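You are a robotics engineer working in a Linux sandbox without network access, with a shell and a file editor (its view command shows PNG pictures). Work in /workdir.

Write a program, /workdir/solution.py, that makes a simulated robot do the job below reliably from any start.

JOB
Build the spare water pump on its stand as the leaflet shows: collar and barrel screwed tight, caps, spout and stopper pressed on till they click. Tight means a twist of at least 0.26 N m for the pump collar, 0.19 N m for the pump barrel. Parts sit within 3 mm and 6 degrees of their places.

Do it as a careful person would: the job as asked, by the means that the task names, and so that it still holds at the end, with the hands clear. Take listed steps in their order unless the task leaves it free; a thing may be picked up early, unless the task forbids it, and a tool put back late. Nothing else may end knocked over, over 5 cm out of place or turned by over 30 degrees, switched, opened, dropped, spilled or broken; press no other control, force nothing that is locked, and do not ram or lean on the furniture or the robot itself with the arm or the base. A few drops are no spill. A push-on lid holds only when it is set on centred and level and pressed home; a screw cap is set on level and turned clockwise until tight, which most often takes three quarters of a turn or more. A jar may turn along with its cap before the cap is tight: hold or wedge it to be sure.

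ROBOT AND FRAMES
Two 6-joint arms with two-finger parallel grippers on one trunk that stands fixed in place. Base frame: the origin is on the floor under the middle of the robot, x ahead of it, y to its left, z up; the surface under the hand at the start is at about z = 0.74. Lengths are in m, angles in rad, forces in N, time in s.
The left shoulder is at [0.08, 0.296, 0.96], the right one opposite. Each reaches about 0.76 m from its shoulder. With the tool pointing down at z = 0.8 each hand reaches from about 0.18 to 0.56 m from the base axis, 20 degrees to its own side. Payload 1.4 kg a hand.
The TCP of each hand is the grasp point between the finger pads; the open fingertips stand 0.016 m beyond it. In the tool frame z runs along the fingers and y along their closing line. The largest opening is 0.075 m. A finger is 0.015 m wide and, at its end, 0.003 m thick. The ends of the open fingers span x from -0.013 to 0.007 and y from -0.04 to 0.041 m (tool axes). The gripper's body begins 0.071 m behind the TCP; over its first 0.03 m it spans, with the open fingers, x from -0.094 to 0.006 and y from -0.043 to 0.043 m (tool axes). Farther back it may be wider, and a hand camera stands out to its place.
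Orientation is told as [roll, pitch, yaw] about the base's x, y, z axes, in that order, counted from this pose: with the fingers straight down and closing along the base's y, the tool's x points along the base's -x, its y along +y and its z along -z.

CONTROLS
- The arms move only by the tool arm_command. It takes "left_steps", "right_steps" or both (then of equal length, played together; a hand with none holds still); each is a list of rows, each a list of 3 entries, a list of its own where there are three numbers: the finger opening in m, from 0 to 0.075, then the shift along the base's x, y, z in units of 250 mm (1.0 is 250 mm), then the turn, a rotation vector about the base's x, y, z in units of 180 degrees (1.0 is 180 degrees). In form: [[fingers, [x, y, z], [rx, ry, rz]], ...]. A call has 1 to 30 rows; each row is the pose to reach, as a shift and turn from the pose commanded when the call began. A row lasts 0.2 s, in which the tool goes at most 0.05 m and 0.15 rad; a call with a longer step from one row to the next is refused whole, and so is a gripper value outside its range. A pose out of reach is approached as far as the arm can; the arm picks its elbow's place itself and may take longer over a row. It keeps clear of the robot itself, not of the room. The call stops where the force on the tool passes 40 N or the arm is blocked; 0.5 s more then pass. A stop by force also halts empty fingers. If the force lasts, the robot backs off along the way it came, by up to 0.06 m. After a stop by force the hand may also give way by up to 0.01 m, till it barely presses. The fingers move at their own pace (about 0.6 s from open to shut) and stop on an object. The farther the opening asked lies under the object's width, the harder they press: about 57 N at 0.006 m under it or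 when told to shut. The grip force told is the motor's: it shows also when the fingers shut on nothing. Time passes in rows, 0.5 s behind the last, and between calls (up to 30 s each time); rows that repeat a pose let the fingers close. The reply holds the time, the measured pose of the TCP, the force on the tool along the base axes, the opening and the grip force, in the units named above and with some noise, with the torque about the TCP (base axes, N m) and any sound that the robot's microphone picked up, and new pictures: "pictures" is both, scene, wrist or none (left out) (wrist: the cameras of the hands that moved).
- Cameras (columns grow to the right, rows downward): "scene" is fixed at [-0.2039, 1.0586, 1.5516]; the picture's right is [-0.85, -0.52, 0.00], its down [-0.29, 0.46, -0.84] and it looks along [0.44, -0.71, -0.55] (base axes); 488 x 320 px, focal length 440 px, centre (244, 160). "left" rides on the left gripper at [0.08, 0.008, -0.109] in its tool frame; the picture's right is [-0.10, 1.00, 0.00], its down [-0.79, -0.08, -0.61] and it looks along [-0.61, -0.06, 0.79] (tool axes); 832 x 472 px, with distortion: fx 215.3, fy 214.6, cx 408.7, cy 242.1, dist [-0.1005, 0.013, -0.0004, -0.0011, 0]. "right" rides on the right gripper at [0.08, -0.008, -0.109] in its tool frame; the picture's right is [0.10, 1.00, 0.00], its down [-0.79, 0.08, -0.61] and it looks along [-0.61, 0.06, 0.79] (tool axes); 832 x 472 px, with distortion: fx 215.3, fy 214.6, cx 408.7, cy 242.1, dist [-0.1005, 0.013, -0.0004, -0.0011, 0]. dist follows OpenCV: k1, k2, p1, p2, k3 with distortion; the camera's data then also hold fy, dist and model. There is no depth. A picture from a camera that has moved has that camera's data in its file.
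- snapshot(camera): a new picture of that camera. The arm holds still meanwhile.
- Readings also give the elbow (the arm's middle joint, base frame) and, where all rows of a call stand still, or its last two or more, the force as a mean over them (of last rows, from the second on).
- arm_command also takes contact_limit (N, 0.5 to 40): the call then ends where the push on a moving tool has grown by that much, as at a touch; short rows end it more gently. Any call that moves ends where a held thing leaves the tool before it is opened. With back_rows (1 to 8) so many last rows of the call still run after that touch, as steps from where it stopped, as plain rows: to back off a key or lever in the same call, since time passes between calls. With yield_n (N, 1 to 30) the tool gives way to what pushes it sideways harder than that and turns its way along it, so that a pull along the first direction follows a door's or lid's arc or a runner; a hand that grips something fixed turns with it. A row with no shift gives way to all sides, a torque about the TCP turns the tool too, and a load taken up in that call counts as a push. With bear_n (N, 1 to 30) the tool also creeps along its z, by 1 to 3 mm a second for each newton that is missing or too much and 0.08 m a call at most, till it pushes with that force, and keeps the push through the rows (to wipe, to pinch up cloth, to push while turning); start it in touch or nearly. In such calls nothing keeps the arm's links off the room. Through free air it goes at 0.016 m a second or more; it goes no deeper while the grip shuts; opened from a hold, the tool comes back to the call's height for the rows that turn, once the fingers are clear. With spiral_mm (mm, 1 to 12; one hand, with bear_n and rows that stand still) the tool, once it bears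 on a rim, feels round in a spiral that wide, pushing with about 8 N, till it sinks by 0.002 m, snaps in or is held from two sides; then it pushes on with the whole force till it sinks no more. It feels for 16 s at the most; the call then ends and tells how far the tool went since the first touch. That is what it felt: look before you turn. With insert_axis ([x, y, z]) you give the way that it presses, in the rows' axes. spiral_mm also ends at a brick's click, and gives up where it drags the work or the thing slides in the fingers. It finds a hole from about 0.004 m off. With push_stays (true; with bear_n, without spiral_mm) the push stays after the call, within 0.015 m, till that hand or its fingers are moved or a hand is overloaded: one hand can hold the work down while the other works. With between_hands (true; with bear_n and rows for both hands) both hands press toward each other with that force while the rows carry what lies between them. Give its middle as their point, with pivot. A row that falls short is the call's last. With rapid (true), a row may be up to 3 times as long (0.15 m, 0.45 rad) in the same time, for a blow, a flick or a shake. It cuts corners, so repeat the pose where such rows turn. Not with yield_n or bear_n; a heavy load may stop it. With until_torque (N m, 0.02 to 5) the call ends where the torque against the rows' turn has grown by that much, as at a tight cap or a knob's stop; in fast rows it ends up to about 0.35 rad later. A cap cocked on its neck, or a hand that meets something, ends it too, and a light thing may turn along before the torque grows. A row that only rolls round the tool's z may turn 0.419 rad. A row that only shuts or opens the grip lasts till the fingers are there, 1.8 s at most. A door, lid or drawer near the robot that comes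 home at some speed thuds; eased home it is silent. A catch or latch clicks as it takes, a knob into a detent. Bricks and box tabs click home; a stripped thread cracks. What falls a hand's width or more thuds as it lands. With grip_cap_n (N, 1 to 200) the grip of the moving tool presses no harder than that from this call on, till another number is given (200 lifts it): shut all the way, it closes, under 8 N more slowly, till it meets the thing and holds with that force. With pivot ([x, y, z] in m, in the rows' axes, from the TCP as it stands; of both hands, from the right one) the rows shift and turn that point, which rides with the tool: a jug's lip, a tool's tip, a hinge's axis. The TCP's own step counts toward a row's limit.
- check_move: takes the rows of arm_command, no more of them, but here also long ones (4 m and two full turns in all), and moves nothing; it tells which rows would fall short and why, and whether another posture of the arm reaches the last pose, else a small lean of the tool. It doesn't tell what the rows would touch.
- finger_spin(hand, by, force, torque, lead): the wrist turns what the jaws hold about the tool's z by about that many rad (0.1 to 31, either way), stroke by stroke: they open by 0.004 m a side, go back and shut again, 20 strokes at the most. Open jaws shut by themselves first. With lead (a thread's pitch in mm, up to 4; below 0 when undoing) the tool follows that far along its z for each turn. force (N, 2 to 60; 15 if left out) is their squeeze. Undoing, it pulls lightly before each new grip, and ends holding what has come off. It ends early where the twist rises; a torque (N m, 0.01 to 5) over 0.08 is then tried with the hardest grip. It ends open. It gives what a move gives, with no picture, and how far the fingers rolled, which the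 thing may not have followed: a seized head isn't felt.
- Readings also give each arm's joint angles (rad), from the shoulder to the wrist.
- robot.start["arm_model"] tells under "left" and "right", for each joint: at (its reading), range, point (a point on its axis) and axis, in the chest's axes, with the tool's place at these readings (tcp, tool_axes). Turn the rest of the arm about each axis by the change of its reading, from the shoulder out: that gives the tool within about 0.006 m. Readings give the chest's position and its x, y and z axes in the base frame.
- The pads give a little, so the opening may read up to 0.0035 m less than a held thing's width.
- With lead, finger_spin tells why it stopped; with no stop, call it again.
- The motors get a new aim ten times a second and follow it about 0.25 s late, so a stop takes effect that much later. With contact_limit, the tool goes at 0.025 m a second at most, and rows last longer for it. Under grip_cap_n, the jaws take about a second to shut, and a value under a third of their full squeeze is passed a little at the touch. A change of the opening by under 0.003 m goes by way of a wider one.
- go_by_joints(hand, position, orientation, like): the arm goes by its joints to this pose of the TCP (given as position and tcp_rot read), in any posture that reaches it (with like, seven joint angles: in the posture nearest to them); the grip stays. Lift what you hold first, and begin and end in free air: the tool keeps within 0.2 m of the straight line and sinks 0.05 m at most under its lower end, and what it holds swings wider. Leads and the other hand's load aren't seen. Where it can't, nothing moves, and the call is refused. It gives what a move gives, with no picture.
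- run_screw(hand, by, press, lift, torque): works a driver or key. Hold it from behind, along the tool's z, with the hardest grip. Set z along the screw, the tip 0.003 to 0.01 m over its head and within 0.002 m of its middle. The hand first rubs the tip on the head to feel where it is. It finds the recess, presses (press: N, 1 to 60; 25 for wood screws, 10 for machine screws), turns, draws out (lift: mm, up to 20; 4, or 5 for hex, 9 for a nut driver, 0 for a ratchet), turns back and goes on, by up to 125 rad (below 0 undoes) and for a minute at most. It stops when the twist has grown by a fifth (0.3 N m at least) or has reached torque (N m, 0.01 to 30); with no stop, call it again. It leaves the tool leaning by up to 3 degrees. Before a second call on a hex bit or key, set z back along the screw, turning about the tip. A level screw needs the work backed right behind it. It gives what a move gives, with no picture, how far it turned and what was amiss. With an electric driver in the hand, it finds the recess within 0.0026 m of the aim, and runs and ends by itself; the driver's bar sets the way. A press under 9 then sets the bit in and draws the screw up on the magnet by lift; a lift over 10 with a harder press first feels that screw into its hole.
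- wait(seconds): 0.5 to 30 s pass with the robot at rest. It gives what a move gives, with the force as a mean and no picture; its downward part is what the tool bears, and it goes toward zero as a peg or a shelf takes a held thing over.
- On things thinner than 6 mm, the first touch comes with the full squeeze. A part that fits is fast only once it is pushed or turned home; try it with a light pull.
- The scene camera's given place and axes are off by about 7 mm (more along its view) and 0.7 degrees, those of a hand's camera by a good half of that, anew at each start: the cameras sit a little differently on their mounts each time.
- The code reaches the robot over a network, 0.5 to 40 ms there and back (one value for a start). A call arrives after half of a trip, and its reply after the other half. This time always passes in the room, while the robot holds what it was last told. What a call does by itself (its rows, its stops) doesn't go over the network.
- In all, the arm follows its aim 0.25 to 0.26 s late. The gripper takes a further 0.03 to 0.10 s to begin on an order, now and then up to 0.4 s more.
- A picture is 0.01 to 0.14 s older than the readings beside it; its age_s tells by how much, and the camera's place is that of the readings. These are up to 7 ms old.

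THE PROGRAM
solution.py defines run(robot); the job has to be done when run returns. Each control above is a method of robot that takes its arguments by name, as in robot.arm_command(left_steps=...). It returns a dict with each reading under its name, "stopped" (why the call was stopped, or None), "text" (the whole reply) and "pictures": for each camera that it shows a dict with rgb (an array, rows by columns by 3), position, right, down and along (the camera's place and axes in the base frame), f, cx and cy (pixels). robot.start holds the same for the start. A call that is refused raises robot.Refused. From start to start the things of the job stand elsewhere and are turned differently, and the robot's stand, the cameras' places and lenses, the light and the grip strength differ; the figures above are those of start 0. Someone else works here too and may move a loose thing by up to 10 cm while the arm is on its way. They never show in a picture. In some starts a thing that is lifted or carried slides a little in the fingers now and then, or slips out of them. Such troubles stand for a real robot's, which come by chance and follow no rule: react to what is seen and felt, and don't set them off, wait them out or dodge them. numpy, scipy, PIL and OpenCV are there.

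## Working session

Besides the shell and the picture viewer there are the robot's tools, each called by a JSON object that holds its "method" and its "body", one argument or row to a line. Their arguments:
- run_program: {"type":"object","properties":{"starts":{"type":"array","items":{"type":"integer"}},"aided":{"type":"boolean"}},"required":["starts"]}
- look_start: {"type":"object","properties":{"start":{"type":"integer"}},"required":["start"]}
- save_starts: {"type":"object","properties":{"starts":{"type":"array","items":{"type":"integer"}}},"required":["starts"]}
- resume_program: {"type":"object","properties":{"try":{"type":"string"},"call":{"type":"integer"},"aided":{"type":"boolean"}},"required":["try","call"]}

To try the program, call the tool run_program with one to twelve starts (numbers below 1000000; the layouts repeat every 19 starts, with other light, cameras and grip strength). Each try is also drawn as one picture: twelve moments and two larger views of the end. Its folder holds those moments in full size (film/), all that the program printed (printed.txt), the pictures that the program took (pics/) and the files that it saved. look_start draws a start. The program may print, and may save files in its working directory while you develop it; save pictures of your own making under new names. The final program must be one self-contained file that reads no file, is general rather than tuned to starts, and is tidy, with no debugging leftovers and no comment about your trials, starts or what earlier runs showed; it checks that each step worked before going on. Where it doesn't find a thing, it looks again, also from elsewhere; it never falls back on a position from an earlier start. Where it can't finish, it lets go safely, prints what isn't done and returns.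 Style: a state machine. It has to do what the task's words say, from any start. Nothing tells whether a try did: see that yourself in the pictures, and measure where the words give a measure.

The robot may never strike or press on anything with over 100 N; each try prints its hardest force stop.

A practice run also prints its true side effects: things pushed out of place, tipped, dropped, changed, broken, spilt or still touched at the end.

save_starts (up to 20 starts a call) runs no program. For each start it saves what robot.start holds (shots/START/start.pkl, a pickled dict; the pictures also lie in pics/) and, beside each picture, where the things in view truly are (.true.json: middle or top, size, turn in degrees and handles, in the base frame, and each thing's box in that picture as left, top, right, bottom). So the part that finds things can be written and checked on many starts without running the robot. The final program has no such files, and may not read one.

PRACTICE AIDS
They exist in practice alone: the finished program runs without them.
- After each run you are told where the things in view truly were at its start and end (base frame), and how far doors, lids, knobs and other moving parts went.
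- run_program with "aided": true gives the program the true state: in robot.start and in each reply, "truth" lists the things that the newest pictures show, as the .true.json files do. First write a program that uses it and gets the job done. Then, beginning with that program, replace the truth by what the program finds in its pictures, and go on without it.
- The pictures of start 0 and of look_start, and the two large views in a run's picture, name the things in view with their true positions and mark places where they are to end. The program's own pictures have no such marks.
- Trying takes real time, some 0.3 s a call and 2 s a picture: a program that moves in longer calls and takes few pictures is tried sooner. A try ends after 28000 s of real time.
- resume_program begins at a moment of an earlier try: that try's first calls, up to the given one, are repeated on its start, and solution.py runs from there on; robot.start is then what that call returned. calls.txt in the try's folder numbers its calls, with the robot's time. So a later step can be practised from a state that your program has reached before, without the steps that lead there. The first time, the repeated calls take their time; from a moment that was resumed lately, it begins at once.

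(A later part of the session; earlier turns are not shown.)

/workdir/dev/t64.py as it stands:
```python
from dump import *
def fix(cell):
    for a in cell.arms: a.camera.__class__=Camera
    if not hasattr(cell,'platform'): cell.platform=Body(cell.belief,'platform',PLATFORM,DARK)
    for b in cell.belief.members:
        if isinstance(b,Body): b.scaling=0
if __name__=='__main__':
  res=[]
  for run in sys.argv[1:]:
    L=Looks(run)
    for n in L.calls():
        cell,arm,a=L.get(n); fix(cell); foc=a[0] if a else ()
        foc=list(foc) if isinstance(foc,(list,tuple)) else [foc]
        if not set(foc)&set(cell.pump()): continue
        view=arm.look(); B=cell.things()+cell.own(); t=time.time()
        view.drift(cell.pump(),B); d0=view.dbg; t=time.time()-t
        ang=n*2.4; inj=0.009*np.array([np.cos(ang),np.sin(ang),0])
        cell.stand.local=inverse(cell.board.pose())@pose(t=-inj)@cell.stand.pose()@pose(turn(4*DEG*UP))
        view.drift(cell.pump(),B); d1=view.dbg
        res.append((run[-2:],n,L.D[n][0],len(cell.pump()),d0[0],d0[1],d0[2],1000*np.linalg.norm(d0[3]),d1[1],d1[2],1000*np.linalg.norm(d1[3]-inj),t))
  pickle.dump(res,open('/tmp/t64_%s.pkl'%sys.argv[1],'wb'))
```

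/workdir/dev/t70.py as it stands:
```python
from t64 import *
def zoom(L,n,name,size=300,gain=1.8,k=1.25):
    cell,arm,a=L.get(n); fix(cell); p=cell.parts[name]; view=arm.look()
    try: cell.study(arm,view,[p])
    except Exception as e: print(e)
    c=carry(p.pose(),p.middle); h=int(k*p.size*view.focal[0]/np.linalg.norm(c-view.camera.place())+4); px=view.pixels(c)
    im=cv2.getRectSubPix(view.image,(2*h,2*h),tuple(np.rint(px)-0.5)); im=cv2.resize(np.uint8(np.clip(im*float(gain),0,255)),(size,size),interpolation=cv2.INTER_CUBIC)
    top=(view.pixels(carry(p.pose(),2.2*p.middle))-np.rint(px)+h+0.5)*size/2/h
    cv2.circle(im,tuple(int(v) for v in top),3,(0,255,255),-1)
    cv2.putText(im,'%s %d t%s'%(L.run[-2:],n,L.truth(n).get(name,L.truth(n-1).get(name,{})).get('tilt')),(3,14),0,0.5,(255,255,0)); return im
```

```bash
cd /workdir; cat src/60_plan*
```

```text
# ---------------------------------------------------------------- keeping clear

class Shape:
    """The hand at an opening, and what it holds, as convex pieces in the tool's frame."""

    def __init__(self, gap, held=None):
        blocks = finger_solids(gap) + hand_solids(gap)
        if held:
            blocks.append(Block(carry(held.local, np.vstack([solid.hull for solid in held.solids])) / MM))
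        planes = [np.unique(block.planes.round(6), axis=0) for block in blocks]
        self.planes = np.array([np.resize(piece, (max(map(len, planes)), 4)) for piece in planes])
        self.corners = np.vstack([block.hull for block in blocks])

    @staticmethod
    @functools.lru_cache(64)
    def empty(gap):
        return Shape(gap)

    def distances(self, points):
        return (self.planes[..., :3] @ points.T + self.planes[..., 3:]).max(1).min(0)


class Scene:
    """What one arm must keep clear of, as points. Each asks for some room and would like some more.

    The clouds in `close` are worked on and so may be come near; those in `more` count like any other thing."""

    TIGHT, WIDE, FAR = (0.3 * MM, 3 * MM), (3 * MM, 9 * MM), (12 * MM, 12 * MM)
    LINK, HIGHEST = 0.05, BOARD_TOP + 0.088
    DECK = grid(0.165 - np.r_[0:0.1:0.02, 0.1:0.25:0.04], np.arange(-0.47, 0.48, 0.01), 0.858).reshape(-1, 3)
    MAST = np.linspace((-0.04, 0, 0.86), (-0.04, 0, 1.4), 19)
    FENCE = np.vstack([np.linspace((*a, z), (*b, z), count) for z in np.arange(0, 0.18, 0.02)
                       for x, y in [(NEIGHBOUR[0], NEIGHBOUR[1] + 0.3 * z)]
                       for a, b, count in (((-0.7, 0.42), (x, 0.42), 60), ((x, 0.42), (x, y), 12), ((x, y), (0.7, y), 12))])
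    RIM = BOARD[0].skin(3 * MM)[(abs(BOARD[0].skin(3 * MM)[:, :2]) > BOARD_SIZE - MM).any(1)]

    def __init__(self, cell, arm, without=(), close=(), more=()):
        self.arm, board, other = arm, cell.board.pose(), cell.other(arm)
        self.to_board = inverse(board)
        clouds = [(points, self.TIGHT) for points in (*close, carry(board, self.RIM))]
        clouds += [(points, self.WIDE) for points in more]
        for body in cell.things():
            if body is cell.leaflet:
                clouds.append((carry(body.pose(), body.skin * [1.2, 1, 1]), (7 * MM, 9 * MM)))
            elif body not in without and body is not arm.held:
                clouds.append((carry(body.pose(), body.skin), self.WIDE))
        columns = [each.kinematics.base * [1, 1, 0] + z * UP for each in cell.arms for z in np.arange(0.86, 1.02, 0.03)]
        clouds += [(self.DECK, self.FAR), (carry(board, self.FENCE), self.FAR),
                   (carry(other.pose(), hand_skin(round(other.gap, 2))), self.FAR),
                   (np.vstack([columns, self.MAST, other.kinematics.links(other.joints(), 1)]), (self.LINK + 0.01, 0.015))]
        self.points = np.vstack([points for points, _ in clouds])
        self.asked, self.liked = np.vstack([np.tile(room, (len(points), 1)) for points, room in clouds]).T
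        self.tree = cKDTree(self.points)

    def room(self, tool, shape, joints, enough=1.0):
        """The clearance of the arm: 0 is the least that will do and 1 is ample."""
        local, reach = carry(inverse(tool), self.points), self.asked + enough * self.liked
        near = (np.maximum(shape.corners.min(0) - local, local - shape.corners.max(0)).max(1) < reach).nonzero()[0]
        corners = carry(self.to_board @ tool, shape.corners)
        floor = np.where((abs(corners[:, :2]) < BOARD_SIZE).all(1), 0, TABLE - BOARD_TOP)
        gaps, nearest = self.tree.query(self.arm.kinematics.links(joints, 2), distance_upper_bound=0.16)
        nearest = nearest[gaps < 1]
        return min(((shape.distances(local[near]) - self.asked[near]) / self.liked[near]).min(initial=enough),
                   ((gaps[gaps < 1] - self.LINK - self.asked[nearest]) / self.liked[nearest]).min(initial=enough),
                   ((corners[:, 2] - floor).min() - self.TIGHT[0]) / self.TIGHT[1])


class Transit:
    """A way through free air, in straight stretches of the joints, above all that may stand on the bench."""

    def __init__(self, cell, arm):
        self.arm, self.scene = arm, Scene(cell, arm)
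        self.shape = Shape(min(max(arm.gap, arm.opening), Arm.OPEN), arm.held)

    def probe(self, joints):
        """Where the hand is at these joint angles, its clearance, and its height over loose parts."""
        tool = self.arm.error.correct(self.arm.kinematics.forward(joints))[0]
        lowest = carry(tool, self.shape.corners)[:, 2].min()
        return tool, np.array([self.scene.room(tool, self.shape, joints, 5), (lowest - Scene.HIGHEST) / 0.012])

    def length(self, a, b):
        tools = [self.arm.kinematics.forward(q) for q in np.linspace(a, b, 4)]
        return sum(self.apart(*pair) for pair in zip(tools, tools[1:]))

    @staticmethod
    def apart(A, B):
        return np.linalg.norm(A[:3, 3] - B[:3, 3]) + 0.08 * np.linalg.norm(A[:3, :3] - B[:3, :3])

    def stretch(self, a, b, ends, care):
        """Joint angles along a stretch, closer together near things; None if it comes too near."""
        length, done, path = self.length(a, b) + 1e-6, 0, []
        while True:
            tool, room = self.probe(a + (b - a) * done)
            wanted = np.min([spare - 0.25 + care * self.apart(tool, end) * np.array([25, 40]) for end, spare in ends], 0)
            if (room < np.minimum(wanted, [1.8 * care - 0.3, 1])).any():
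                return None
            path.append(a + (b - a) * done)
            if done == 1:
                return path[1:]
            done = min(1, done + np.interp(room[0], (0, 5), (0.007, 0.04)) / length)

    def stops(self, joints, tool):
        """Postures that lead away from an end: raised, leant back, swung, drawn in, and moved aside."""
        drawn = np.r_[joints[0], self.arm.home[1:5], joints[5]]
        asides = [(0, 0, 0.04), (0, 0, 0.09), (0.04, 0, 0.02), (-0.04, 0, 0.02), (0, 0.04, 0.02), (0, -0.04, 0.02)]
        return ([self.arm.joints_for(shift(*aside) @ tool) for aside in asides]
                + [joints - [base, lean, 0, 0, 0, 0] for base, lean in ((0, 0.12), (0, 0.3), (0.1, 0.1), (-0.1, 0.1))]
                + [drawn, (joints + drawn) / 2, drawn + [0, -0.55, 0.2, 0.1, 0, 0]])

    def path(self, goal, cares=(1, 0.4, 0.2, 0.03)):
        """The shortest chain of clear stretches, tried with less and less care; None if there is none."""
        nodes = [self.arm.joints(), self.arm.joints_for(goal)]
        ends = [self.probe(joints) for joints in nodes]
        nodes += [stop for joints, (tool, _) in zip(nodes, ends) for stop in self.stops(joints, tool)
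                  if self.arm.kinematics.room(stop) > 0.03] + [self.arm.home]
        for care in cares:
            queue, paths = [(0, 0, 0, 0)], {}
            while queue and 1 not in paths:
                _, cost, node, parent = heapq.heappop(queue)
                stretch = None if node in paths else self.stretch(nodes[parent], nodes[node], ends, care) if node else []
                if stretch is not None:
                    paths[node] = paths.get(parent, []) + stretch
                    for onward in set(range(len(nodes))) - set(paths):
                        total = cost + self.length(nodes[node], nodes[onward]) + 0.03
                        heapq.heappush(queue, (total + self.length(nodes[onward], nodes[1]), total, onward, node))
            if 1 in paths:
                return paths[1]
        return None

    def go(self, path):
        """Follow a path, and note the height at which the hand is free of what lies under its end."""
        aims = [self.arm.ahead(self.arm.kinematics.forward(joints)) for joints in path]
        self.arm.free = None
        self.arm.go(aims + aims[-1:])
        self.arm.free = self.arm.read[2, 3]


# ---------------------------------------------------------------- planning

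SPINS = [pose(turn(k * 15 * DEG * UP)) for k in range(24)]
PITCHES = (0, 12, 24, 36, 44, 52, 65, 80, 100, 115, 130, 155, 180, -15, -50, -65, -100, -125)
Hold = namedtuple("Hold", "cost tool")


@functools.lru_cache(None)
def holds(part):
    """Ways to hold a part: poses of the tool in its frame. For a round part one direction stands for all."""
    step, found = STEPS[part.name], []
    points = [step.grip * UP] + [SPOUT_BEND] * (part.name == "spout")
    for point, pitch, spin in itertools.product(points, PITCHES, SPINS[:1] if part.round else SPINS):
        depth = PAD + 2.5 * MM * (abs(pitch) > 45 and step.width < 0.025)
        higher = 0.07 * MM * min(abs(pitch), 40) * (part.name in LEDGED and abs(pitch) < 60)
        tool = pose(t=point + higher * UP) @ spin @ pose(hand_axes(0, -pitch * DEG)) @ shift(z=-depth)
        back = UP if abs(pitch) < 90 else -tool[:3, 2]
        skins = [carry(inverse(tool), part.skin - height * back) for height in (0, 0.01, 0.02, 0.03)]
        if (Shape.empty(step.width).distances(skins[0]).min() > -0.2 * MM
                and Shape.empty(step.width + 0.012).distances(np.vstack(skins)).min() > 2.5 * MM):
            found.append(Hold(abs(pitch - 5) / 50 + 0.3 * (pitch < 0) + 0.5 * (point is SPOUT_BEND), tool))
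    return found


class Stance(namedtuple("Stance", "cost arm hold site spin opening")):
    """How an arm takes or leaves a part at a site."""

    def target(self):
        return self.site.pose() @ self.spin

    def tool(self):
        return self.target() @ (inverse(self.arm.held.local) if self.arm.held else self.hold)

    def gate(self):
        """Where the move through free air ends."""
        return pose(t=self.site.way) @ self.tool()


def cost(option):
    return option.cost


def strain(kinematics, joints):
    """The cost of a posture: infinite if it's out of reach, small with a straight wrist."""
    room = kinematics.room(joints)
    return np.inf if room < 0.04 else (1 - ramp(room, 0.03, 0.3)) ** 2 + 0.2 * (joints[4] - np.pi / 2) ** 2 + 0.05 * joints[5] ** 2


class Site:
    """A place where a part is taken or left, in any of some spins, which have their prices.

    `pose` tells where it is as now believed; the hand comes and goes along `way`."""

    OPENINGS = ((0.018, 0), (0.012, 0.15), (0.008, 0.4), (0.005, 1.0))

    def __init__(self, cell, part, pose, way, prices=None, close=None, seat=False, more=()):
        self.part, self.pose, self.way, self.seat, self.rated = part, pose, way, seat, {}
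        self.prices = np.zeros(len(SPINS) if part.round else 1) if prices is None else prices
        without = [part] + (cell.pump() if close else [])
        self.scenes = {arm: Scene(cell, arm, without, [*(close or ()), *more]) for arm in cell.arms}
        self.screens = [cell.platform] + [cell.parts[name] for name in ("barrel", "push cap")
                                          if seat and part.name in SOCKETS]

    def rate(self, arm, tool):
        """The cost of having the tool there, and the opening to come with."""
        tools = [tool, lifted(tool, self.way[2] / 2), pose(t=self.way) @ tool]
        if tool[2, 2] > -0.1 or arm.kinematics.room(arm.kinematics.joints(tool)) < -0.15:
            return np.inf, 0
        joints = np.linspace(arm.joints_for(tools[0]), arm.joints_for(tools[2]), 3)
        posture, options = max(strain(arm.kinematics, q) for q in joints[::2]), [(np.inf, 0)]
        if posture < np.inf:
            posture += 1.5 * hidden(carry(tools[1], arm.mount[:3, 3]), carry(self.pose(), [0.008 * UP]), self.screens)[0]
        for extra, price in self.OPENINGS:
            opening, room = min(Arm.OPEN, STEPS[self.part.name].width + extra), 1
            if posture + price >= min(options)[0]:
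                break
            for T, q in zip(tools, joints):
                room = min(room, self.scenes[arm].room(T, Shape.empty(opening), q)) if room > 0 else room
            options.append((posture + price + 2 * (1 - room) ** 2 if room > 0 else np.inf, opening))
        return min(options)

    def rating(self, arm, tool):
        key = arm, np.rint(tool * 1e4).astype(int).tobytes()
        if key not in self.rated:
            self.rated[key] = self.rate(arm, tool)
        return self.rated[key]

    def stance(self, arm, hold):
        place, best = self.pose(), Stance(np.inf, arm, hold, self, None, 0)
        for spin, price in zip(SPINS, self.prices):
            if price < best.cost:
                rating, opening = self.rating(arm, place @ spin @ hold)
                best = min(best, Stance(price + rating, arm, hold, self, spin, opening), key=cost)
        return best


Leg = namedtuple("Leg", "cost start end")
Stroke = namedtuple("Stroke", "cost stance sweep")


class Planner:
    """Chooses arms, holds, places to put things down, and places to look from."""

    RELAY, NEAR = 2.5, 0.405
    SPOTS = grid(np.arange(-0.39, 0.4, 0.015), np.arange(-0.135, 0.14, 0.015)).reshape(-1, 3)

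    def __init__(self, cell):
        self.cell, self.spurned = cell, Counter()

    def reaches(self, points):
        """How far points of the board are from each arm's base."""
        points = carry(self.cell.board.pose(), points)
        return np.stack([np.linalg.norm((points - arm.kinematics.base)[..., :2], axis=-1) for arm in self.cell.arms])

    def pump_skin(self, without):
        return [carry(part.pose(), part.skin) for part in self.cell.pump() if part is not without]

    def source(self, part, more=()):
        top = carry(part.pose(), part.skin)[:, 2].max() - carry(part.pose(), STEPS[part.name].grip * UP)[2]
        if part.parent is self.cell.stand:
            top = max(top, STEPS[part.name].mouth - part.local[2, 3] - 0.01)
        return Site(self.cell, part, part.pose, (top + 0.028) * UP,
                    close=self.pump_skin(part) if part.parent is self.cell.stand else None, more=more)

    def seat(self, part, stand=None, collar=None, prices=None):
        """The part's place on the pump; given poses of the stand and the collar, on the pump as it will be."""
        cell, step = self.cell, STEPS[part.name]
        close, place = self.pump_skin(part), lambda: lifted(cell.seat(part), step.early)
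        if stand is not None:
            future = stand @ collar
            close = [carry(lifted(future, STEPS[name].seat), cell.parts[name].skin) for name in ("collar", "barrel", "push cap")]
            place = lambda: lifted(future @ SOCKETS[part.name], step.seat - SOCKETS[part.name][2, 3])
        way = (step.mouth - step.seat - step.early + 0.022) * UP
        if part.name in SOCKETS:
            way = way + 0.012 * place()[:3, :3] @ unit(SOCKETS[part.name][:3, 3] * [1, 1, 0])
        return Site(cell, part, place, way, prices, close, seat=True)

    def spin_prices(self, stand):
        """What it will cost to fit the spout and the stopper, for each spin of the collar."""
        spout, stopper = (self.cell.parts[name] for name in SOCKETS)
        starts = self.starts(spout) if spout.known else self.anyhow(spout)
        costs = np.repeat([self.direct(starts, [self.seat(spout, stand, spin)]).cost
                           + self.direct(self.anyhow(stopper), [self.seat(stopper, stand, spin)]).cost
                           for spin in SPINS[::2]], 2).clip(0, 20)
        costs = np.array([np.roll(costs, k) for k in (0, 1, -1)])
        return (costs.max(0) + costs.mean(0)) / 2

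    def anyhow(self, part):
        return [Stance(hold.cost + 0.5 * self.spurned[arm, id(hold.tool)], arm, hold.tool, None, None, 0)
                for arm in self.cell.arms for hold in holds(part)]

    def starts(self, part, site=None):
        """The ways to take the part where it is, or at a site; if it's held, the way that it is held."""
        held = [Stance(0, arm, inverse(part.local), None, None, 0) for arm in self.cell.arms if arm.held is part]
        if held and not site:
            return held
        site = site or self.source(part)
        stances = [(site.stance(way.arm, way.hold), way.cost) for way in self.anyhow(part)]
        return [stance._replace(cost=stance.cost + price) for stance, price in stances if stance.cost < np.inf]

    @staticmethod
    def direct(starts, sites):
        """The cheapest way from any of the starts to any of the sites, without letting go."""
        best = Leg(np.inf, None, None)
        for start in sorted(starts, key=cost):
            for site in sites if start.cost < best.cost else ():
                end = site.stance(start.arm, start.hold)
                best = min(best, Leg(start.cost + end.cost, start, end), key=cost)
        return best

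    def spots(self, part, rest, avoid, count):
        """Free places for a part to rest on, well within reach of the arms and outside a polygon."""
        cell, size = self.cell, np.linalg.norm(carry(rest, part.skin)[:, :2], axis=1).max()
        taken = np.vstack([carry(body.local, body.skin) for body in cell.loose() + [cell.holders] if body is not part])
        free = cKDTree(taken[:, :2]).query(self.SPOTS[:, :2])[0] - size
        floors = cell.floor(self.SPOTS[:, None] + (size + 0.008) * Finder.RING)
        near, far = np.sort(self.reaches(self.SPOTS), axis=0)
        costs = (20 * np.maximum(far - 0.46, 0) + 3 * (1 - ramp(free, 0.012, 0.07)) ** 2 + 10 * np.maximum(0.3 - near, 0)
                 + 3 * ramp(np.linalg.norm(self.SPOTS - cell.stand.local[:3, 3], axis=1), 0.19, 0.11))
        costs[(free < 0.012) | (np.ptp(floors, axis=1) > 0) | (near > 0.5)
              | (carry(cell.board.pose(), self.SPOTS)[:, 0] < 0.235)] = np.inf
        if avoid is not None:
            costs[outside(avoid, self.SPOTS) < size + 0.03] = np.inf
        places = []
        while len(places) < count and costs.min() < np.inf:
            places.append(pose(t=self.SPOTS[costs.argmin()] + floors[costs.argmin(), 0] * UP))
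            costs[np.linalg.norm(self.SPOTS - places[-1][:3, 3], axis=1) < 0.07] = np.inf
        return places

    def spot(self, part, place):
        return Site(self.cell, part, lambda: self.cell.board.pose() @ place, 0.035 * UP)

    def stopovers(self, part, avoid=None):
        """Lists of sites to put a part down at: first upright ones, then those where it lies on its side."""
        for rest in (rest for rest in part.rests if rest[2, 2] > -0.8):
            upright = rest is part.rests[0]
            places = [SPOUT_HOLDER] if upright and part.name == "spout" else [
                place @ spin @ rest for place in self.spots(part, rest, avoid, 6 if upright else 3)
                for spin in (SPINS[:1] if upright and part.round else SPINS[::3])]
            yield [self.spot(part, place) for place in places]

    def route(self, part, prices=None):
        """The first leg of the part's way to its seat: straight there, or to where it is taken anew."""
        starts, seat = self.starts(part), self.seat(part, prices=prices)
        best = self.direct(starts, [seat])
        for sites in self.stopovers(part) if starts and best.cost > 2 * self.RELAY else ():
            for site in sites:
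                leg = self.direct(starts, [site])
                if leg.cost + self.RELAY < best.cost:
                    onward = self.direct(self.starts(part, site), [seat])
                    best = min(best, leg._replace(cost=leg.cost + self.RELAY + onward.cost), key=cost)
            if best.cost < np.inf:
                break
        return best

    def aside(self, part, avoid=None):
        """A leg that takes the part to any free place."""
        starts = self.starts(part)
        legs = (self.direct(starts, sites) for sites in self.stopovers(part, avoid))
        return next((leg for leg in legs if leg.end), Leg(np.inf, None, None))

    def hemmed(self, parts):
        """Those of the parts that will be hard to take once the ones before them are on the pump."""
        cell = self.cell
        for k, part in enumerate(parts):
            if k and part in cell.loose() and part.name != "spout" and np.hypot(*(part.place() - cell.stand.place())[:2]) < 0.25:
                grown = [carry(cell.seat(earlier) @ shift(*aside), earlier.skin[::3]) for earlier in parts[:k]
                         for aside in 5 * MM * np.vstack([np.eye(3), -np.eye(2, 3)])]
                if min(map(cost, self.starts(part, self.source(part, grown))), default=np.inf) > 2.5:
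                    yield part

    def workable(self):
        """Whether an arm can screw on the stand where it is, and reach both sockets."""
        stand = self.cell.stand
        return self.reaches(stand.local[:3, 3]).min() < self.NEAR + 0.025 and self.spin_prices(stand.pose()).min() < 8

    def lane(self, place):
        """The polygon that the stand's plate sweeps on its way to a place."""
        corners = self.cell.stand.solids[1].hull
        return ConvexHull(np.vstack([carry(T, corners) for T in (self.cell.stand.local, place)])[:, :2]).equations

    def berths(self):
        """Places for the stand within good reach, best first, with the parts that are in the way."""
        cell, stand, options = self.cell, self.cell.stand, []
        near, far = np.sort(self.reaches(self.SPOTS), axis=0)
        skins = {body: carry(body.local, body.skin[::5]) for body in cell.loose() + [cell.holders] if body is not stand}
        for point, reach in zip(self.SPOTS[(near < self.NEAR) & (near > 0.31)], far[(near < self.NEAR) & (near > 0.31)]):
            place = pose(stand.local[:3, :3], point)
            lane = self.lane(place)
            blockers = [body for body, skin in skins.items() if outside(lane, skin).min() < 0.012
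                        or np.linalg.norm((skin - point)[:, :2], axis=1).min() < 0.075]
            if ((abs(carry(place, stand.solids[1].hull)[:, :2]) < BOARD_SIZE - 5 * MM).all()
                    and not {cell.holders, cell.parts["spout"]} & set(blockers)):
                options.append((len(blockers) + 5 * np.linalg.norm(point - stand.local[:3, 3]) + 6 * reach, place, blockers))
        return [option[1:] for option in sorted(options, key=lambda option: option[0])]

    def shove(self, place):
        """A leg that slides the stand to a place without turning it."""
        stand = self.cell.stand
        return self.direct(self.starts(stand), [self.spot(stand, place)])

    @staticmethod
    def rise(part):
        """How far the open hand must rise before it turns back around a screwed part."""
        return 0.0 * UP if part.round else 0.034 * UP

    def stroke(self, part):
        """Where to grip a part from above so that it can be turned clockwise as far as possible."""
        def level():
            return self.cell.stand.pose() @ pose(turn(heading(part.local[:, 0]) * UP), part.local[:3, 3])

        site, turning = (Site(self.cell, part, level, way, close=self.pump_skin(part)) for way in (0.034 * UP, self.rise(part)))
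        options = []
        for arm, hold, spin in itertools.product(self.cell.arms, holds(part), SPINS if part.round else SPINS[:1]):
            rating, opening = site.rating(arm, level() @ spin @ hold.tool) if hold.tool[2, 2] < -0.999 else (np.inf, 0)
            steps = 0
            while steps < 12 and rating < np.inf > turning.rating(arm, level() @ spin @ SPINS[-steps - 1] @ hold.tool)[0]:
                steps += 1
            if steps > 2:
                options.append(Stroke(rating - steps + 20 * np.linalg.norm(arm.pose()[:3, 3] - part.place()),
                                      Stance(0, arm, hold.tool, site, spin, opening), steps * 15 * DEG))
        if not options:
            raise Setback(f"no arm can turn the {part.name}")
        return min(options, key=cost)

    def lookouts(self, arm, point, avoid, partner):
        """Poses from which an arm sees a point well, across the line of sight from `partner`; the best come first."""
        cell, other = self.cell, self.cell.other(arm)
        across, options = heading(partner - point), []
        for bearing, distance, height, (aside, dip) in itertools.product(
                np.arange(24) * 15 * DEG, (0.22, 0.27, 0.33, 0.4), np.array([15, 28, 45]) * DEG,
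                ((0, 70), (-0.65, 70), (0.65, 70), (-0.65, 48), (0.65, 48))):
            axes = hand_axes(bearing + np.pi + aside, height - dip * DEG)
            eye = point + distance * turn(bearing * UP) @ [np.cos(height), 0, np.sin(height)]
            tool = pose(axes, eye - axes @ arm.mount[:3, 3])
            joints = arm.kinematics.joints(tool)
            price = (strain(arm.kinematics, joints) + 0.6 * abs(joints - arm.home)[0] + 12 * distance + height
                     + 2.2 * np.cos(bearing - across) ** 2 + 0.3 * abs(aside))
            options += [Hold(price, tool)] if price < np.inf else []
        scene, shape, found = Scene(cell, arm, more=avoid), Shape.empty(round(max(arm.gap, Arm.NARROW), 3)), []
        around = point + 0.012 * np.vstack([np.eye(3), -np.eye(3)])
        blockers = [body for body in cell.things() + [cell.platform, other.fingers, other.hand] if body is not other.held]
        for price, tool in sorted(options, key=cost):
            joints, eye = arm.joints_for(tool), carry(tool, arm.mount[:3, 3])
            if (arm.kinematics.room(joints) > 0.05 and carry(tool, shape.corners)[:, 2].min() > Scene.HIGHEST + 0.02
                    and scene.room(tool, shape, joints, 2.5) >= 2.5):
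                found.append(Hold(price + 6 * hidden(eye, around + 0.03 * unit(eye - point), blockers).mean(), tool))
            if len(found) > 8 and sorted(found, key=cost)[8].cost < price:
                break
        return [option.tool for option in sorted(found, key=cost)]


def outside(polygon, points):
    """How far points lie outside a convex polygon, seen from above."""
    return (points[:, :2] @ polygon[:, :2].T + polygon[:, 2]).max(1)
```

```bash
cd /workdir; cat src/70_job*
```

```text
# ---------------------------------------------------------------- the job

class Job:
    """The state machine. Each state is a method that returns the next state, or None at the end.

    survey -> plan -> (arrange -> slide) -> pick -> deliver -> set_down or fit -> (screw) -> check -> plan ... finish
    A setback in any state leads through recover back to plan; too many of them lead to give_up."""

    # Arm, place, yaw and pitch of the views that together cover the bench.
    SURVEY = ((1, (0.32, -0.28, 0.95), 0, 0), (1, (0.40, -0.28, 0.96), 0, -0.5), (0, (0.38, 0.10, 0.97), -0.3, -0.5),
              (0, (0.40, 0.40, 0.96), 0.1, -0.5), (0, (0.32, 0.42, 0.95), 0, 0), (1, (0.38, -0.02, 0.97), 0.3, -0.5))
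    TIGHT, PATIENCE = 0.3, 18

    def __init__(self, robot):
        self.cell = Cell(robot)
        self.planner, self.todo = Planner(self.cell), list(self.cell.parts.values())
        self.attempts, self.strokes, self.cleared = Counter(), Counter(), set()
        self.errand = self.leg = self.turner = self.lookout = None
        self.slid = self.resisted = self.blocked = False
        self.searches = self.misfits = 0

    def run(self):
        state = self.survey
        while state:
            try:
                state = state()
            except Exception as trouble:
                print(f"Setback: {trouble}.")
                state = self.recover if self.patient() else self.give_up

    def patient(self):
        """Count an attempt at the present step; tells whether another is allowed."""
        self.attempts[len(self.todo)] += 1
        return self.attempts[len(self.todo)] <= self.PATIENCE

    # ---- states

    def survey(self):
        cell, start = self.cell, self.cell.robot.start
        cell.board.put(None, board_guess([arm.view(start) for arm in cell.arms], cell.own()), doubt(40, 1, 0.05, 5))
        cell.take_stock([(arm, cell.readings, start) for arm in cell.arms] + self.tour(0))
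        return self.plan

    def search(self):
        """Look over the bench again, each time from other places, and closely where the next part was last."""
        cell, self.searches = self.cell, self.searches + 1
        self.park(*cell.arms)
        shots = self.tour(self.searches)
        for arm in () if self.holder() else cell.arms:
            self.park(cell.other(arm))
            self.watch(arm, self.todo[0].place(), [], arm.camera.place())
            shots.append(self.shot(arm))
        cell.take_stock(shots)
        for part in cell.stand, self.todo[0]:
            if not part.known:
                self.attempts[len(self.todo)] += 3
                raise Setback(f"the {part.name} wasn't found")
        return self.plan

    def plan(self):
        """Decide what comes next. A part that has come unclicked is to be done again."""
        cell = self.cell
        if self.holder():
            return self.deliver if cell.stand.known else self.search
        self.todo = [part for part in cell.parts.values()
                     if part in self.todo or STEPS[part.name].joint == "pressed" and part not in cell.clicked]
        if not self.todo:
            return self.finish
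        part = self.todo[0]
        if not (part.known and cell.stand.known) or not self.searches and len(cell.things()) < len(STEPS) + 2:
            return self.search
        if not self.patient():
            return self.give_up
        self.park(*cell.arms)
        if part is cell.stand:
            return self.arrange
        if part.parent is cell.stand and STEPS[part.name].joint == "screwed" and self.seated(part, 0.009):
            return self.screw
        for later in self.planner.hemmed(self.todo) if part.name == "tube" else ():
            self.errand = functools.partial(self.planner.aside, later)
            if later not in self.cleared and self.errand().cost < np.inf:
                self.cleared.add(later)
                return self.pick
        prices = self.planner.spin_prices(cell.stand.pose()) if part.name == "collar" else None
        self.errand = functools.partial(self.planner.route, part, prices)
        return self.pick

    def arrange(self):
        """Leave the stand where it is if the arms can work on it; otherwise clear a lane and slide it nearer."""
        planner = self.planner
        for place, blockers in [] if self.slid or planner.workable() else planner.berths()[:30]:
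            self.leg = planner.shove(place)
            if self.leg.cost < np.inf and not blockers:
                return self.slide
            if self.leg.cost < np.inf:
                self.errand = functools.partial(planner.aside, blockers[0], planner.lane(place))
                if self.errand().cost < np.inf:
                    return self.pick
        self.todo.pop(0)
        return self.plan

    def slide(self):
        """Take most of the stand's weight, and slide it over the board."""
        arm, end = self.leg.start.arm, self.leg.end
        self.take(self.leg.start)
        arm.move(0.016 * UP)
        arm.go(arm.line(arm.aim, lifted(arm.aim_for(end.tool()), 0.016), 0.006))
        arm.straight(lifted(arm.pose(), end.tool()[2, 3] - arm.pose()[2, 3]))
        self.slid = True
        self.let_go(end, self.cell.board, doubt(3, 0.3, 0.1, 3))
        self.cell.see(arm, [self.cell.stand])
        return self.plan

    def pick(self):
        start = self.errand().start
        if start is None:
            return self.unblock
        self.take(start)
        self.misfits = 0
        start.arm.move(start.site.way)
        self.cell.inspect(start.arm)
        return self.deliver

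    def unblock(self):
        """No arm can take the part: look for it anew, and if that is no help, take a neighbour away."""
        part, self.blocked = self.todo[0], not self.blocked
        distances = {other: np.linalg.norm(other.place() - part.place()) for other in self.cell.loose()
                     if other not in (part, self.cell.stand) and other.name != "spout"}
        for other in () if self.blocked else sorted(distances, key=distances.get):
            self.errand = functools.partial(self.planner.aside, other)
            if distances[other] < 0.12 and self.errand().cost < np.inf:
                return self.pick
        self.cell.lose(part)
        part.misses.append(part.local[:3, 3])
        raise Setback(f"no way was found to move the {part.name}")

    def deliver(self):
        """Choose the way on for the part as it really sits in the fingers. One that won't go in is taken anew."""
        part = self.holder().held
        ways = [self.errand, functools.partial(self.planner.aside, part)]
        for way in reversed(ways) if self.misfits > 2 and part.name != "spout" else ways:
            self.leg = way()
            if self.leg.cost < np.inf:
                return self.fit if self.leg.end.site.seat else self.set_down
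        raise Setback(f"there is no place for the {part.name}")

    def set_down(self):
        end = self.leg.end
        arm, part = end.arm, end.site.part
        self.park(self.cell.other(arm))
        self.travel(arm, end.gate())
        self.cell.inspect(arm)
        arm.settle(lifted(end.tool(), 0.006))
        arm.glide(lifted(end.tool(), -0.004))
        self.let_go(end, self.cell.board, doubt(1.5, 0.3, 0.1, 3))
        self.cell.see(arm, [part])
        return self.plan

    def fit(self):
        """Line the part up over its seat with both cameras, lower it, and press it if it's one that clicks."""
        cell, end = self.cell, self.leg.end
        arm, part, step = end.arm, end.site.part, STEPS[end.site.part.name]
        mouth, self.misfits = step.mouth - step.seat - step.early, self.misfits + 1
        cell.belief.loosen(cell.parts[step.host], doubt(0.3, 0.2, 0.2, 1.5) * (part.name in SOCKETS))
        cell.belief.loosen(cell.stand, doubt(1.5, 0, 0, 1.5) * (self.misfits > 1))
        self.park(cell.other(arm))
        self.travel(arm, end.gate())
        cell.inspect(arm, self.hosts(part), 0.6 if self.misfits == 1 else 2)
        work = [carry(lifted(end.tool(), height), hand_skin(round(end.opening, 2))) for height in (0, 0.04)]
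        self.watch(cell.other(arm), carry(end.target(), mouth * UP), work,
                   arm.camera.place() if self.misfits % 2 else self.lookout)
        self.line_up(end, mouth + 0.003)
        if not (self.lower(end) and (step.joint != "pressed" or self.press(end))):
            raise Setback(f"the {part.name} doesn't go in")
        self.let_go(end, cell.stand, doubt(1.5, 2.5, 1.5, 2), step.early if step.joint == "laid" else 0)
        self.turner, self.resisted = None, False
        return self.check

    def screw(self):
        """One clockwise stroke. The part is tight when it resists, and after a fresh grip resists harder at once."""
        cell, part = self.cell, self.todo[0]
        self.strokes[part] += 1
        if self.strokes[part] > 40:
            return self.give_up
        _, stance, sweep = self.planner.stroke(part)
        arm = stance.arm
        if arm is self.turner:
            back = heading((stance.tool() @ inverse(arm.pose()))[:, 0])
            arm.move(self.planner.rise(part))
            arm.go(self.circle(arm, lifted(stance.tool(), self.planner.rise(part)[2]),
                               np.linspace(-((back + 0.8) % (2 * np.pi) - 0.8), 0, 26)))
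            cell.find_spin(arm, part)
        else:
            self.come_over(stance, cell.find_spin)
        self.turner = None
        self.close_on(stance)
        before, pace = arm.pose(), 3 * DEG if self.resisted else 6 * DEG
        aims = self.circle(arm, lifted(before, -0.01), -np.arange(pace, min(sweep, 29.5 * pace), pace))
        aims[0][:3, :3] = turn(-pace * UP) @ arm.aim[:3, :3]
        stop = arm.call(aims, until_torque=self.TIGHT + 0.15 * self.resisted)
        turned = (1 - heading((arm.pose() @ inverse(before))[:, 0])) % (2 * np.pi) - 1
        part.local = lifted(part.local, -PITCH * turned / (2 * np.pi)) @ pose(turn(-turned * UP))
        cell.belief.loosen(part, doubt(0.3, 0.7, 0.3, 3))
        cell.belief.loosen(cell.stand, doubt(1.5, 0, 0, 1.5) * bool(stop))
        arm.relax()
        arm.release(stance.opening)
        resisted, self.resisted, self.turner = self.resisted, "torque" in (stop or ""), arm
        if stop and not self.resisted:
            raise Setback(f"the {arm.side} arm was stopped: {stop}")
        if resisted and self.resisted and turned < 20 * DEG:
            arm.move(0.035 * UP)
            self.turner = None
            return functools.partial(self.check, tight=True)
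        return self.screw

    def check(self, tight=False):
        """See that the part sits where it belongs; if not, it is planned for again."""
        cell, part = self.cell, self.todo[0]
        step, shown = STEPS[part.name], []
        for arm in cell.arms:
            if np.linalg.norm(arm.camera.place() - part.place()) < 0.42:
                shown.append(cell.see(arm, self.hosts(part) + [part]).get(part))
        scores = [score for score in shown if score is not None]
        if scores and max(scores) < part.least:
            cell.lose(part)
            raise Setback(f"the {part.name} isn't on the pump")
        if step.joint == "screwed" and not tight:
            return self.plan
        if not self.seated(part, 0.003 if tight else max(step.slack, 0.003)):
            raise Setback(f"the {part.name} doesn't sit right")
        seat = inverse(cell.stand.pose()) @ cell.seat(part)
        part.put(cell.stand, pose(turn(heading(part.local[:, 0]) * UP), (seat + part.local)[:3, 3] / 2),
                 doubt(0.3, 0.4, 0.3, 1))
        print(f"The {part.name} is in place.")
        self.todo.pop(0)
        return self.plan

    def recover(self):
        """Stop pressing and back away upward."""
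        self.turner = None
        for arm in self.cell.arms:
            if arm.held is self.cell.stand:
                self.cell.lose(arm.held)
            rise = 0.035 if arm.free is None else arm.free - arm.read[2, 3]
            if rise > 0.008 or not (arm.held or arm.opening):
                arm.relax()
                if not arm.held:
                    arm.release(arm.gap + 0.014)
                arm.move(max(rise, 0) * UP)
        return self.plan

    def give_up(self):
        """Put down what is held, clear the hands, and tell what is left to do."""
        parks = [functools.partial(self.park, arm) for arm in self.cell.arms]
        for step in 2 * [self.put_away] + 2 * parks:
            try:
                step()
            except Exception as trouble:
                print(f"Setback: {trouble}.")
        print("Not done: " + (", ".join(part.name for part in self.todo) or "clearing the hands") + ".")

    def finish(self):
        self.park(*self.cell.arms)
        print("The pump is built.")

    # ---- moves that the states share

    def holder(self):
        return next((arm for arm in self.cell.arms if arm.held), None)

    def hosts(self, part):
        """The parts by which the seat is found in a picture."""
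        return list(dict.fromkeys([self.cell.stand, self.cell.parts[STEPS[part.name].host]]))

    def seated(self, part, over):
        """Whether a part has clicked on the right way round, or else is centred, level and less than `over` too high."""
        offset = inverse(self.cell.seat(part)) @ part.pose()
        if STEPS[part.name].joint == "pressed":
            return part in self.cell.clicked and (part.round or abs(heading(offset[:, 0])) < 4.5 * DEG)
        return np.hypot(*offset[:2, 3]) < 3 * MM and -3 * MM < offset[2, 3] < over and tilt(offset) < 5.5 * DEG

    def travel(self, arm, goal):
        transit = Transit(self.cell, arm)
        path = transit.path(goal)
        if not path:
            raise Setback(f"the {arm.side} arm has no clear way")
        transit.go(path)

    def park(self, *arms):
        """Send arms home; one that is shut in by the other goes second."""
        goals = {arm: arm.error.correct(arm.kinematics.forward(arm.home))[0] for arm in arms
                 if np.abs(arm.joints() - arm.home).max() > 0.15}
        for arm in sorted(goals, key=lambda arm: len(goals) > 1 and not Transit(self.cell, arm).path(goals[arm], (1,))):
            self.travel(arm, goals[arm])

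    def tour(self, round_):
        """Pictures of the whole bench; later rounds are taken from a little aside."""
        shots, aside = [], min(round_, 1) * 0.035 * (turn(2.4 * round_ * UP)[:, 0] * [0.5, 1.5, 0] + 0.6 * UP)
        for index, place, yaw, pitch in self.SURVEY:
            arm = self.cell.arms[index]
            arm.opening = arm.opening if arm.held else Arm.OPEN
            transit = Transit(self.cell, arm)
            transit.go(transit.path(pose(hand_axes(yaw, pitch), place + aside), (1,)) or [])
            shots.append(self.shot(arm))
        return shots

    def shot(self, arm):
        return arm, self.cell.readings, self.cell.robot.snapshot(camera=arm.side)

    def come_over(self, stance, look):
        """Bring the hand over a part and see exactly where it is."""
        arm, part = stance.arm, stance.site.part
        self.park(self.cell.other(arm))
        arm.opening, expected = stance.opening, part.local
        self.travel(arm, stance.gate())
        for _ in range(2):
            before = inverse(arm.pose()) @ stance.tool()
            look(arm, part)
            moved = inverse(expected) @ part.local
            if np.linalg.norm(moved[:3, 3]) > 0.012 or moved.trace() < 3.97:
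                raise Setback(f"the {part.name} stands otherwise than it seemed")
            change = np.linalg.norm((inverse(arm.pose()) @ stance.tool() - before)[:3, 3])
            arm.settle(stance.gate())
            if change < 0.003:
                break

    def close_on(self, stance):
        arm, part, step = stance.arm, stance.site.part, STEPS[stance.site.part.name]
        arm.settle(stance.tool(), 4, doubt(1.15, 1.7))
        arm.grip(0, grip_cap_n=30 if step.joint == "laid" else 50)
        if arm.gap < 0.3 * step.width and part.parent is self.cell.board:
            self.cell.lose(part)
        if not -4.5 * MM < arm.gap - step.width < 2 * MM:
            raise Setback(f"the fingers didn't close on the {step.name}")

    def take(self, stance):
        self.come_over(stance, self.cell.examine)
        self.planner.spurned[stance.arm, id(stance.hold)] += 1
        self.close_on(stance)
        stance.arm.hold(stance.site.part, carry(stance.spin @ stance.hold, PAD * UP))

    def let_go(self, stance, parent, sigma, drop=0):
        """Leave the held part at the stance's site and draw back. A clicked one is pushed on until it's free."""
        arm, part = stance.arm, stance.arm.held
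        if part not in self.cell.clicked:
            arm.relax()
        now, target = (inverse(parent.pose()) @ T for T in (part.pose(), stance.target()))
        axes = turn(heading(now[:3, :3] @ target[0, :3]) * UP) @ target[:3, :3]
        part.put(parent, pose(axes, (*now[:2, 3], target[2, 3] - drop)), sigma)
        arm.held = None
        arm.release(stance.opening)
        arm.move(min(stance.site.way[2], 0.045) * UP)

    def put_away(self):
        if self.holder():
            self.leg = self.planner.aside(self.holder().held)
            if self.leg.end:
                self.set_down()

    def watch(self, arm, point, avoid, partner):
        """Send an arm to look at a point, clear of some point clouds and from another side than `partner`."""
        lookouts = self.planner.lookouts(arm, point, avoid, partner)
        arm.opening = Arm.NARROW
        transit = Transit(self.cell, arm)
        transit.go(next(filter(None, (transit.path(goal, (1,)) for goal in lookouts[:9])), []))
        self.lookout = arm.camera.place()

    def line_up(self, stance, height):
        """Bring the held part to rest over its seat, until new pictures show no offset."""
        cell, arm, part = self.cell, stance.arm, stance.arm.held
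        for attempt in range(4):
            for eye in (cell.other(arm), arm)[:1 + bool(attempt)]:
                cell.see(eye, self.hosts(part) + [part])
            offset = (inverse(stance.target()) @ part.pose())[:3, 3] - height * UP
            if np.hypot(*offset[:2]) > 0.25 * MM or abs(offset[2]) > 2 * MM:
                arm.settle(lifted(stance.tool(), height), 3 if attempt else 2)
            if attempt and np.hypot(*offset[:2]) < 1.2 * MM:
                return

    def lower(self, stance):
        """Let the part down in short stages; where it stands on an edge, rock it about. Tells if it got down."""
        arm, part, step, rocked = stance.arm, stance.arm.held, STEPS[stance.arm.held.name], 0

        def height():
            return (inverse(stance.target()) @ part.pose())[2, 3]

        while height() > (3.5 if step.joint == "pressed" else 1.2) * MM and part not in self.cell.clicked:
            before = height()
            if rocked:
                arm.rock(lifted(stance.tool(), before - 0.005), rocked * 1.3 * MM)
            else:
                arm.glide(lifted(stance.tool(), max(before - 0.009, -0.004)))
            rocked = 0 if height() < before - 1.5 * MM else rocked + 1
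            if rocked > (1 if height() < step.slack else 4):
                return height() < step.slack
        return True

    def press(self, stance):
        """Push harder and harder until the part clicks."""
        arm = stance.arm
        force = arm.force[2]
        for depth in np.arange(0.008, 0.05, 0.005):
            if arm.held in self.cell.clicked or arm.force[2] - force > 28:
                break
            arm.glide(lifted(stance.tool(), -depth), 0.4, 5)
        return arm.held in self.cell.clicked

    def circle(self, arm, tool, angles):
        """Aims that turn a pose of the tool about the pump's axis."""
        stand = self.cell.stand.pose()
        return [arm.aim_for(about(stand[:3, 3], angle * stand[:3, 2]) @ tool) for angle in angles]


def run(robot):
    Job(robot).run()
```

```bash
cd /workdir; cat dev/t73.py; echo ------; cat dev/t76.py; echo ------; cat dev/dry.py; echo -----; cat dev/dump.py; ls runs | tail -15; ps aux | grep python | head
```

```text
from t64 import *
from t61 import fits
for f in sorted(glob.glob('/workdir/ck/looks_0*')):
    run=f.split('looks_')[1][:-4]; L=Looks(run)
    for name,n0,n1 in fits(run):
        if name!='stopper' or n1 not in L.D: continue
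        cell,_,a=L.get(n1); arm=next((a for a in cell.arms if a.held),None)
        if not arm: continue
        p=arm.held; T=pose(t=cell.seat(p)[:3,3]-p.place())@arm.pose(); s=''
        for b in('collar','barrel','push cap','spout'):
            B=cell.parts[b]; pts=carry(inverse(T)@B.pose(),np.vstack([x.skin(1.2*MM) for x in B.solids])); d=Shape.empty(0.0136).distances(pts)
            s+=' %s %.1f'%(b[:3],1000*d.min())
        out=unit((cell.seat(p)[:3,3]-cell.stand.place())*[1,1,0]); x=unit(T[:3,0]*[1,1,0])
        snap=next((k-n1 for k in range(n1,min(n1+16,len(L.R))) if 'snap' in str(L.R[k][2].get('heard'))),'X')
        print(run[-2:],n1,arm.side[0],'pitch %.0f'%np.degrees(np.arcsin(T[2,0])*-1),'cam-out %.0f'%(np.arccos(x@out)/DEG),s,'snap',snap)
------
from t70 import *
def meas(cell,view,p):
    eye=carry(inverse(p.pose()),view.camera.place()); top=eye[2]>p.middle[2]; end=2*p.middle[2]*top*UP
    disc=carry(p.pose(),end+np.multiply.outer([0.004,0.009,0.013],Finder.RING))
    seen=view.shows(disc,[b for b in cell.things()+cell.own() if b is not p]); light=np.log(sample(view.image,view.pixels(disc)).mean(2)+4)
    ring=np.log(sample(view.image,view.pixels(carry(p.pose(),end+0.0188*Finder.RING)[None])).mean(2)+4)
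    return top,abs(unit(eye-end)[2]),seen.mean(),np.ptp(np.percentile(light,[8,92])),np.median(ring)-np.median(light),np.linalg.norm(eye)
out=[]
for f in sorted(glob.glob('/workdir/ck/looks_0*')):
    run=f.split('looks_')[1][:-4]; L=Looks(run); n=0; ns=[]; on=False
    for l in open(f'/workdir/runs/{run}/tap.txt'):
        if l[0].isdigit(): n=int(l.split()[0])
        elif l.startswith('## take'): on='bello' in l
        elif l.startswith('## see') and on and L.D.get(n,[0])[0] in('examine','inspect'): ns.append(n)
    s=''
    for n in ns[:8]:
        cell,arm,a=L.get(n); fix(cell); p=cell.parts['bellows']; view=arm.look(); cell.study(arm,view,[p],0); m=meas(cell,view,p)
        s+=' %s%s f%.1f v%.1f %.2f/%.2f |'%(L.D[n][0][0],'T' if m[0] else 'F',*m[1:5])
    print(run[-2:],s)
------
from t30 import *
class Sim:
    class Refused(Exception): pass
    def __init__(s,start): s.start=start; s.n=0; s.rows=0; s.pics=0; s.turned=Counter()
    def arm_command(s,**kw):
        side='left' if 'left_steps' in kw else 'right'; rows=kw[side+'_steps']; cell=s.job.cell; arm=cell.arms[side=='right']; s.n+=1; s.rows+=len(rows)
        assert 1<=len(rows)<=30
        prev=arm.aim; text=''; stopped=None
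        for f,t,r in rows:
            T=pose(turn(np.array(r)*np.pi)@arm.aim[:3,:3],arm.aim[:3,3]+np.array(t)*0.25)
            assert np.linalg.norm((T-prev)[:3,3])<0.05 and np.linalg.norm(rotvec(T[:3,:3]@prev[:3,:3].T))<0.15
            if arm.kinematics.room(arm.kinematics.joints(T))<-0.03: text='out of reach'; print('   OOR',arm.kinematics.joints(T)); T=prev; break
            if 'until_torque' in kw:
                p=s.job.todo[0]
                if s.turned[p]>4*np.pi: stopped='torque'; T=prev; break
                s.turned[p]+=np.linalg.norm(rotvec(T[:3,:3]@prev[:3,:3].T))
            prev=T
        if arm.held:
            p=arm.held; st=STEPS[p.name]
            if p is not cell.stand:
                true=arm.error.correct(T)[0]@arm.tool.local@p.local; D=inverse(cell.seat(p))@true
                if np.hypot(*D[:2,3])<0.005 and D[2,3]<st.early:
                    T=lifted(T,st.early-D[2,3]); text+='snap' if st.joint=='pressed' else ''
        R=T[:3,:3]@np.diag([-1.,1,-1]); rpy=[np.arctan2(R[2,1],R[2,2]),-np.arcsin(R[2,0]),np.arctan2(R[1,0],R[0,0])]
        gap=f if f>0 else STEPS[s.target.name].width-0.001
        return {**cell.readings,side+'_position':T[:3,3],side+'_tcp_rot':rpy,side+'_finger_gap':gap,'text':text,'stopped':stopped}
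def dry(n):
    cell=quick(n,Sim); R=cell.robot
    for a in cell.arms:
        T=a.read; Q=T[:3,:3]@np.diag([-1.,1,-1]); cell.readings[a.side+'_position']=T[:3,3]; cell.readings[a.side+'_tcp_rot']=[np.arctan2(Q[2,1],Q[2,2]),-np.arcsin(Q[2,0]),np.arctan2(Q[1,0],Q[0,0])]
    cell.belief.spread*=0; cell.belief.spread+=np.eye(len(cell.belief.spread))*1e-12
    job=Job.__new__(Job); Cell_=Cell; globals_=Job.__init__.__globals__; globals_['Cell']=lambda r:cell; job.__init__(R); globals_['Cell']=Cell_; R.job=job
    def see(arm,focus=(),view=None): R.pics+=1; return {b:0.8 for b in focus}
    cell.see=see; cell.inspect=lambda a,f=(),l=0:see(a,f); cell.find_spin=cell.examine=lambda a,p:see(a,[p]); job.survey=job.plan; job.PATIENCE=5; log=[]
    co=job.close_on
    def close_on(st): R.target=st.site.part; co(st)
    job.close_on=close_on
    def wrapd(name,f):
        g=getattr(job,name)
        def h(*a,**k): f(*a,**k); return g(*a,**k)
        setattr(job,name,h)
    wrapd('take',lambda st:log.append('%s:%s%d/%d(%.1f)'%(st.site.part.name[:5],st.arm.side[0].upper(),pitch(st.hold),(st.opening-STEPS[st.site.part.name].width)*1000+.5,st.cost)))
    wrapd('set_down',lambda:log.append('v'))
    wrapd('fit',lambda:log.append('>%.1f'%job.leg.end.cost))
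    wrapd('slide',lambda:log.append('SLIDE%.0f'%(1000*np.linalg.norm(job.leg.end.target()[:3,3]-cell.stand.place()))))
    lo=job.planner.lookouts
    def lookout(arm,p,av,e):
        return lo(arm,p,av)
    wa=job.watch
    def watch(arm,p,av,e): wa(arm,p,av,e); d=arm.camera.place()-p; log.append('o%d/%d'%(100*np.linalg.norm(d),abs(wrap(heading(d)-heading(e-p)))/DEG))
    job.watch=watch
    globals_['print']=lambda *a: None if 'in place' in str(a[0]) else log.append(' '.join(map(str,a)))
    t=time.time(); job.run(); del globals_['print']
    print(n,' '.join(log),'| strokes',[job.strokes[cell.parts[k]] for k in('collar','barrel')],'calls',R.n,'rows',R.rows,'pics',R.pics,'t %.0f'%(time.time()-t),flush=True)
if __name__=='__main__':
    for n in map(int,sys.argv[1:]): dry(n)
-----
from replay import *
import lab,io
def dump(run):
    P=Player(run,9999); job=Job(P); cell=job.cell; out={}
    class Pk(pickle.Pickler):
        def persistent_id(s,o): return 'robot' if o is P else None
    kinds={}
    for nm in ('see','inspect','examine','find_spin'):
        def mk(nm,g):
            def h(self,arm,*a,**k):
                if P.n+1 not in out and (nm!='see' or len(a)<2):
                    b=io.BytesIO(); Pk(b).dump((cell,arm,a)); out[P.n+1]=(nm,b.getvalue())
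                return g(self,arm,*a,**k)
            return h
        kinds[nm]=getattr(Cell,nm); setattr(Cell,nm,mk(nm,kinds[nm]))
    lab.print=lambda *a:None
    try: job.run()
    except Stop: pass
    del lab.print
    for nm,g in kinds.items(): setattr(Cell,nm,g)
    pickle.dump(out,open(f'/workdir/ck/looks_{run}.pkl','wb')); print(run,len(out),P.n,flush=True)
class Looks:
    def __init__(s,run): s.run=run; s.D=pickle.load(open(f'/workdir/ck/looks_{run}.pkl','rb')); s.R=replies(run)
    def calls(s,*kinds): return [n for n,(k,_) in s.D.items() if k in kinds or not kinds]
    def truth(s,n): return {NAMES.get(t['name']):t for t in s.R[n][2].get('truth',[])}
    def get(s,n):
        class Rb:
            Refused=Exception
            def snapshot(r,camera): return unpack(s.R[n][2])
        class U(pickle.Unpickler):
            def persistent_load(u,i): return Rb()
        return U(io.BytesIO(s.D[n][1])).load()
if __name__=='__main__':
    for r in sys.argv[1:]: dump(r)
034_start51
034_start52
034_start53
035_start54
035_start55
035_start56
035_start57
035_start58
035_start59
035_start60
035_start61
035_start62
035_start63
035_start64
035_start65
agent    10843  0.0  0.0   4320  2640 ?        S    09:28   0:00 grep python
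```

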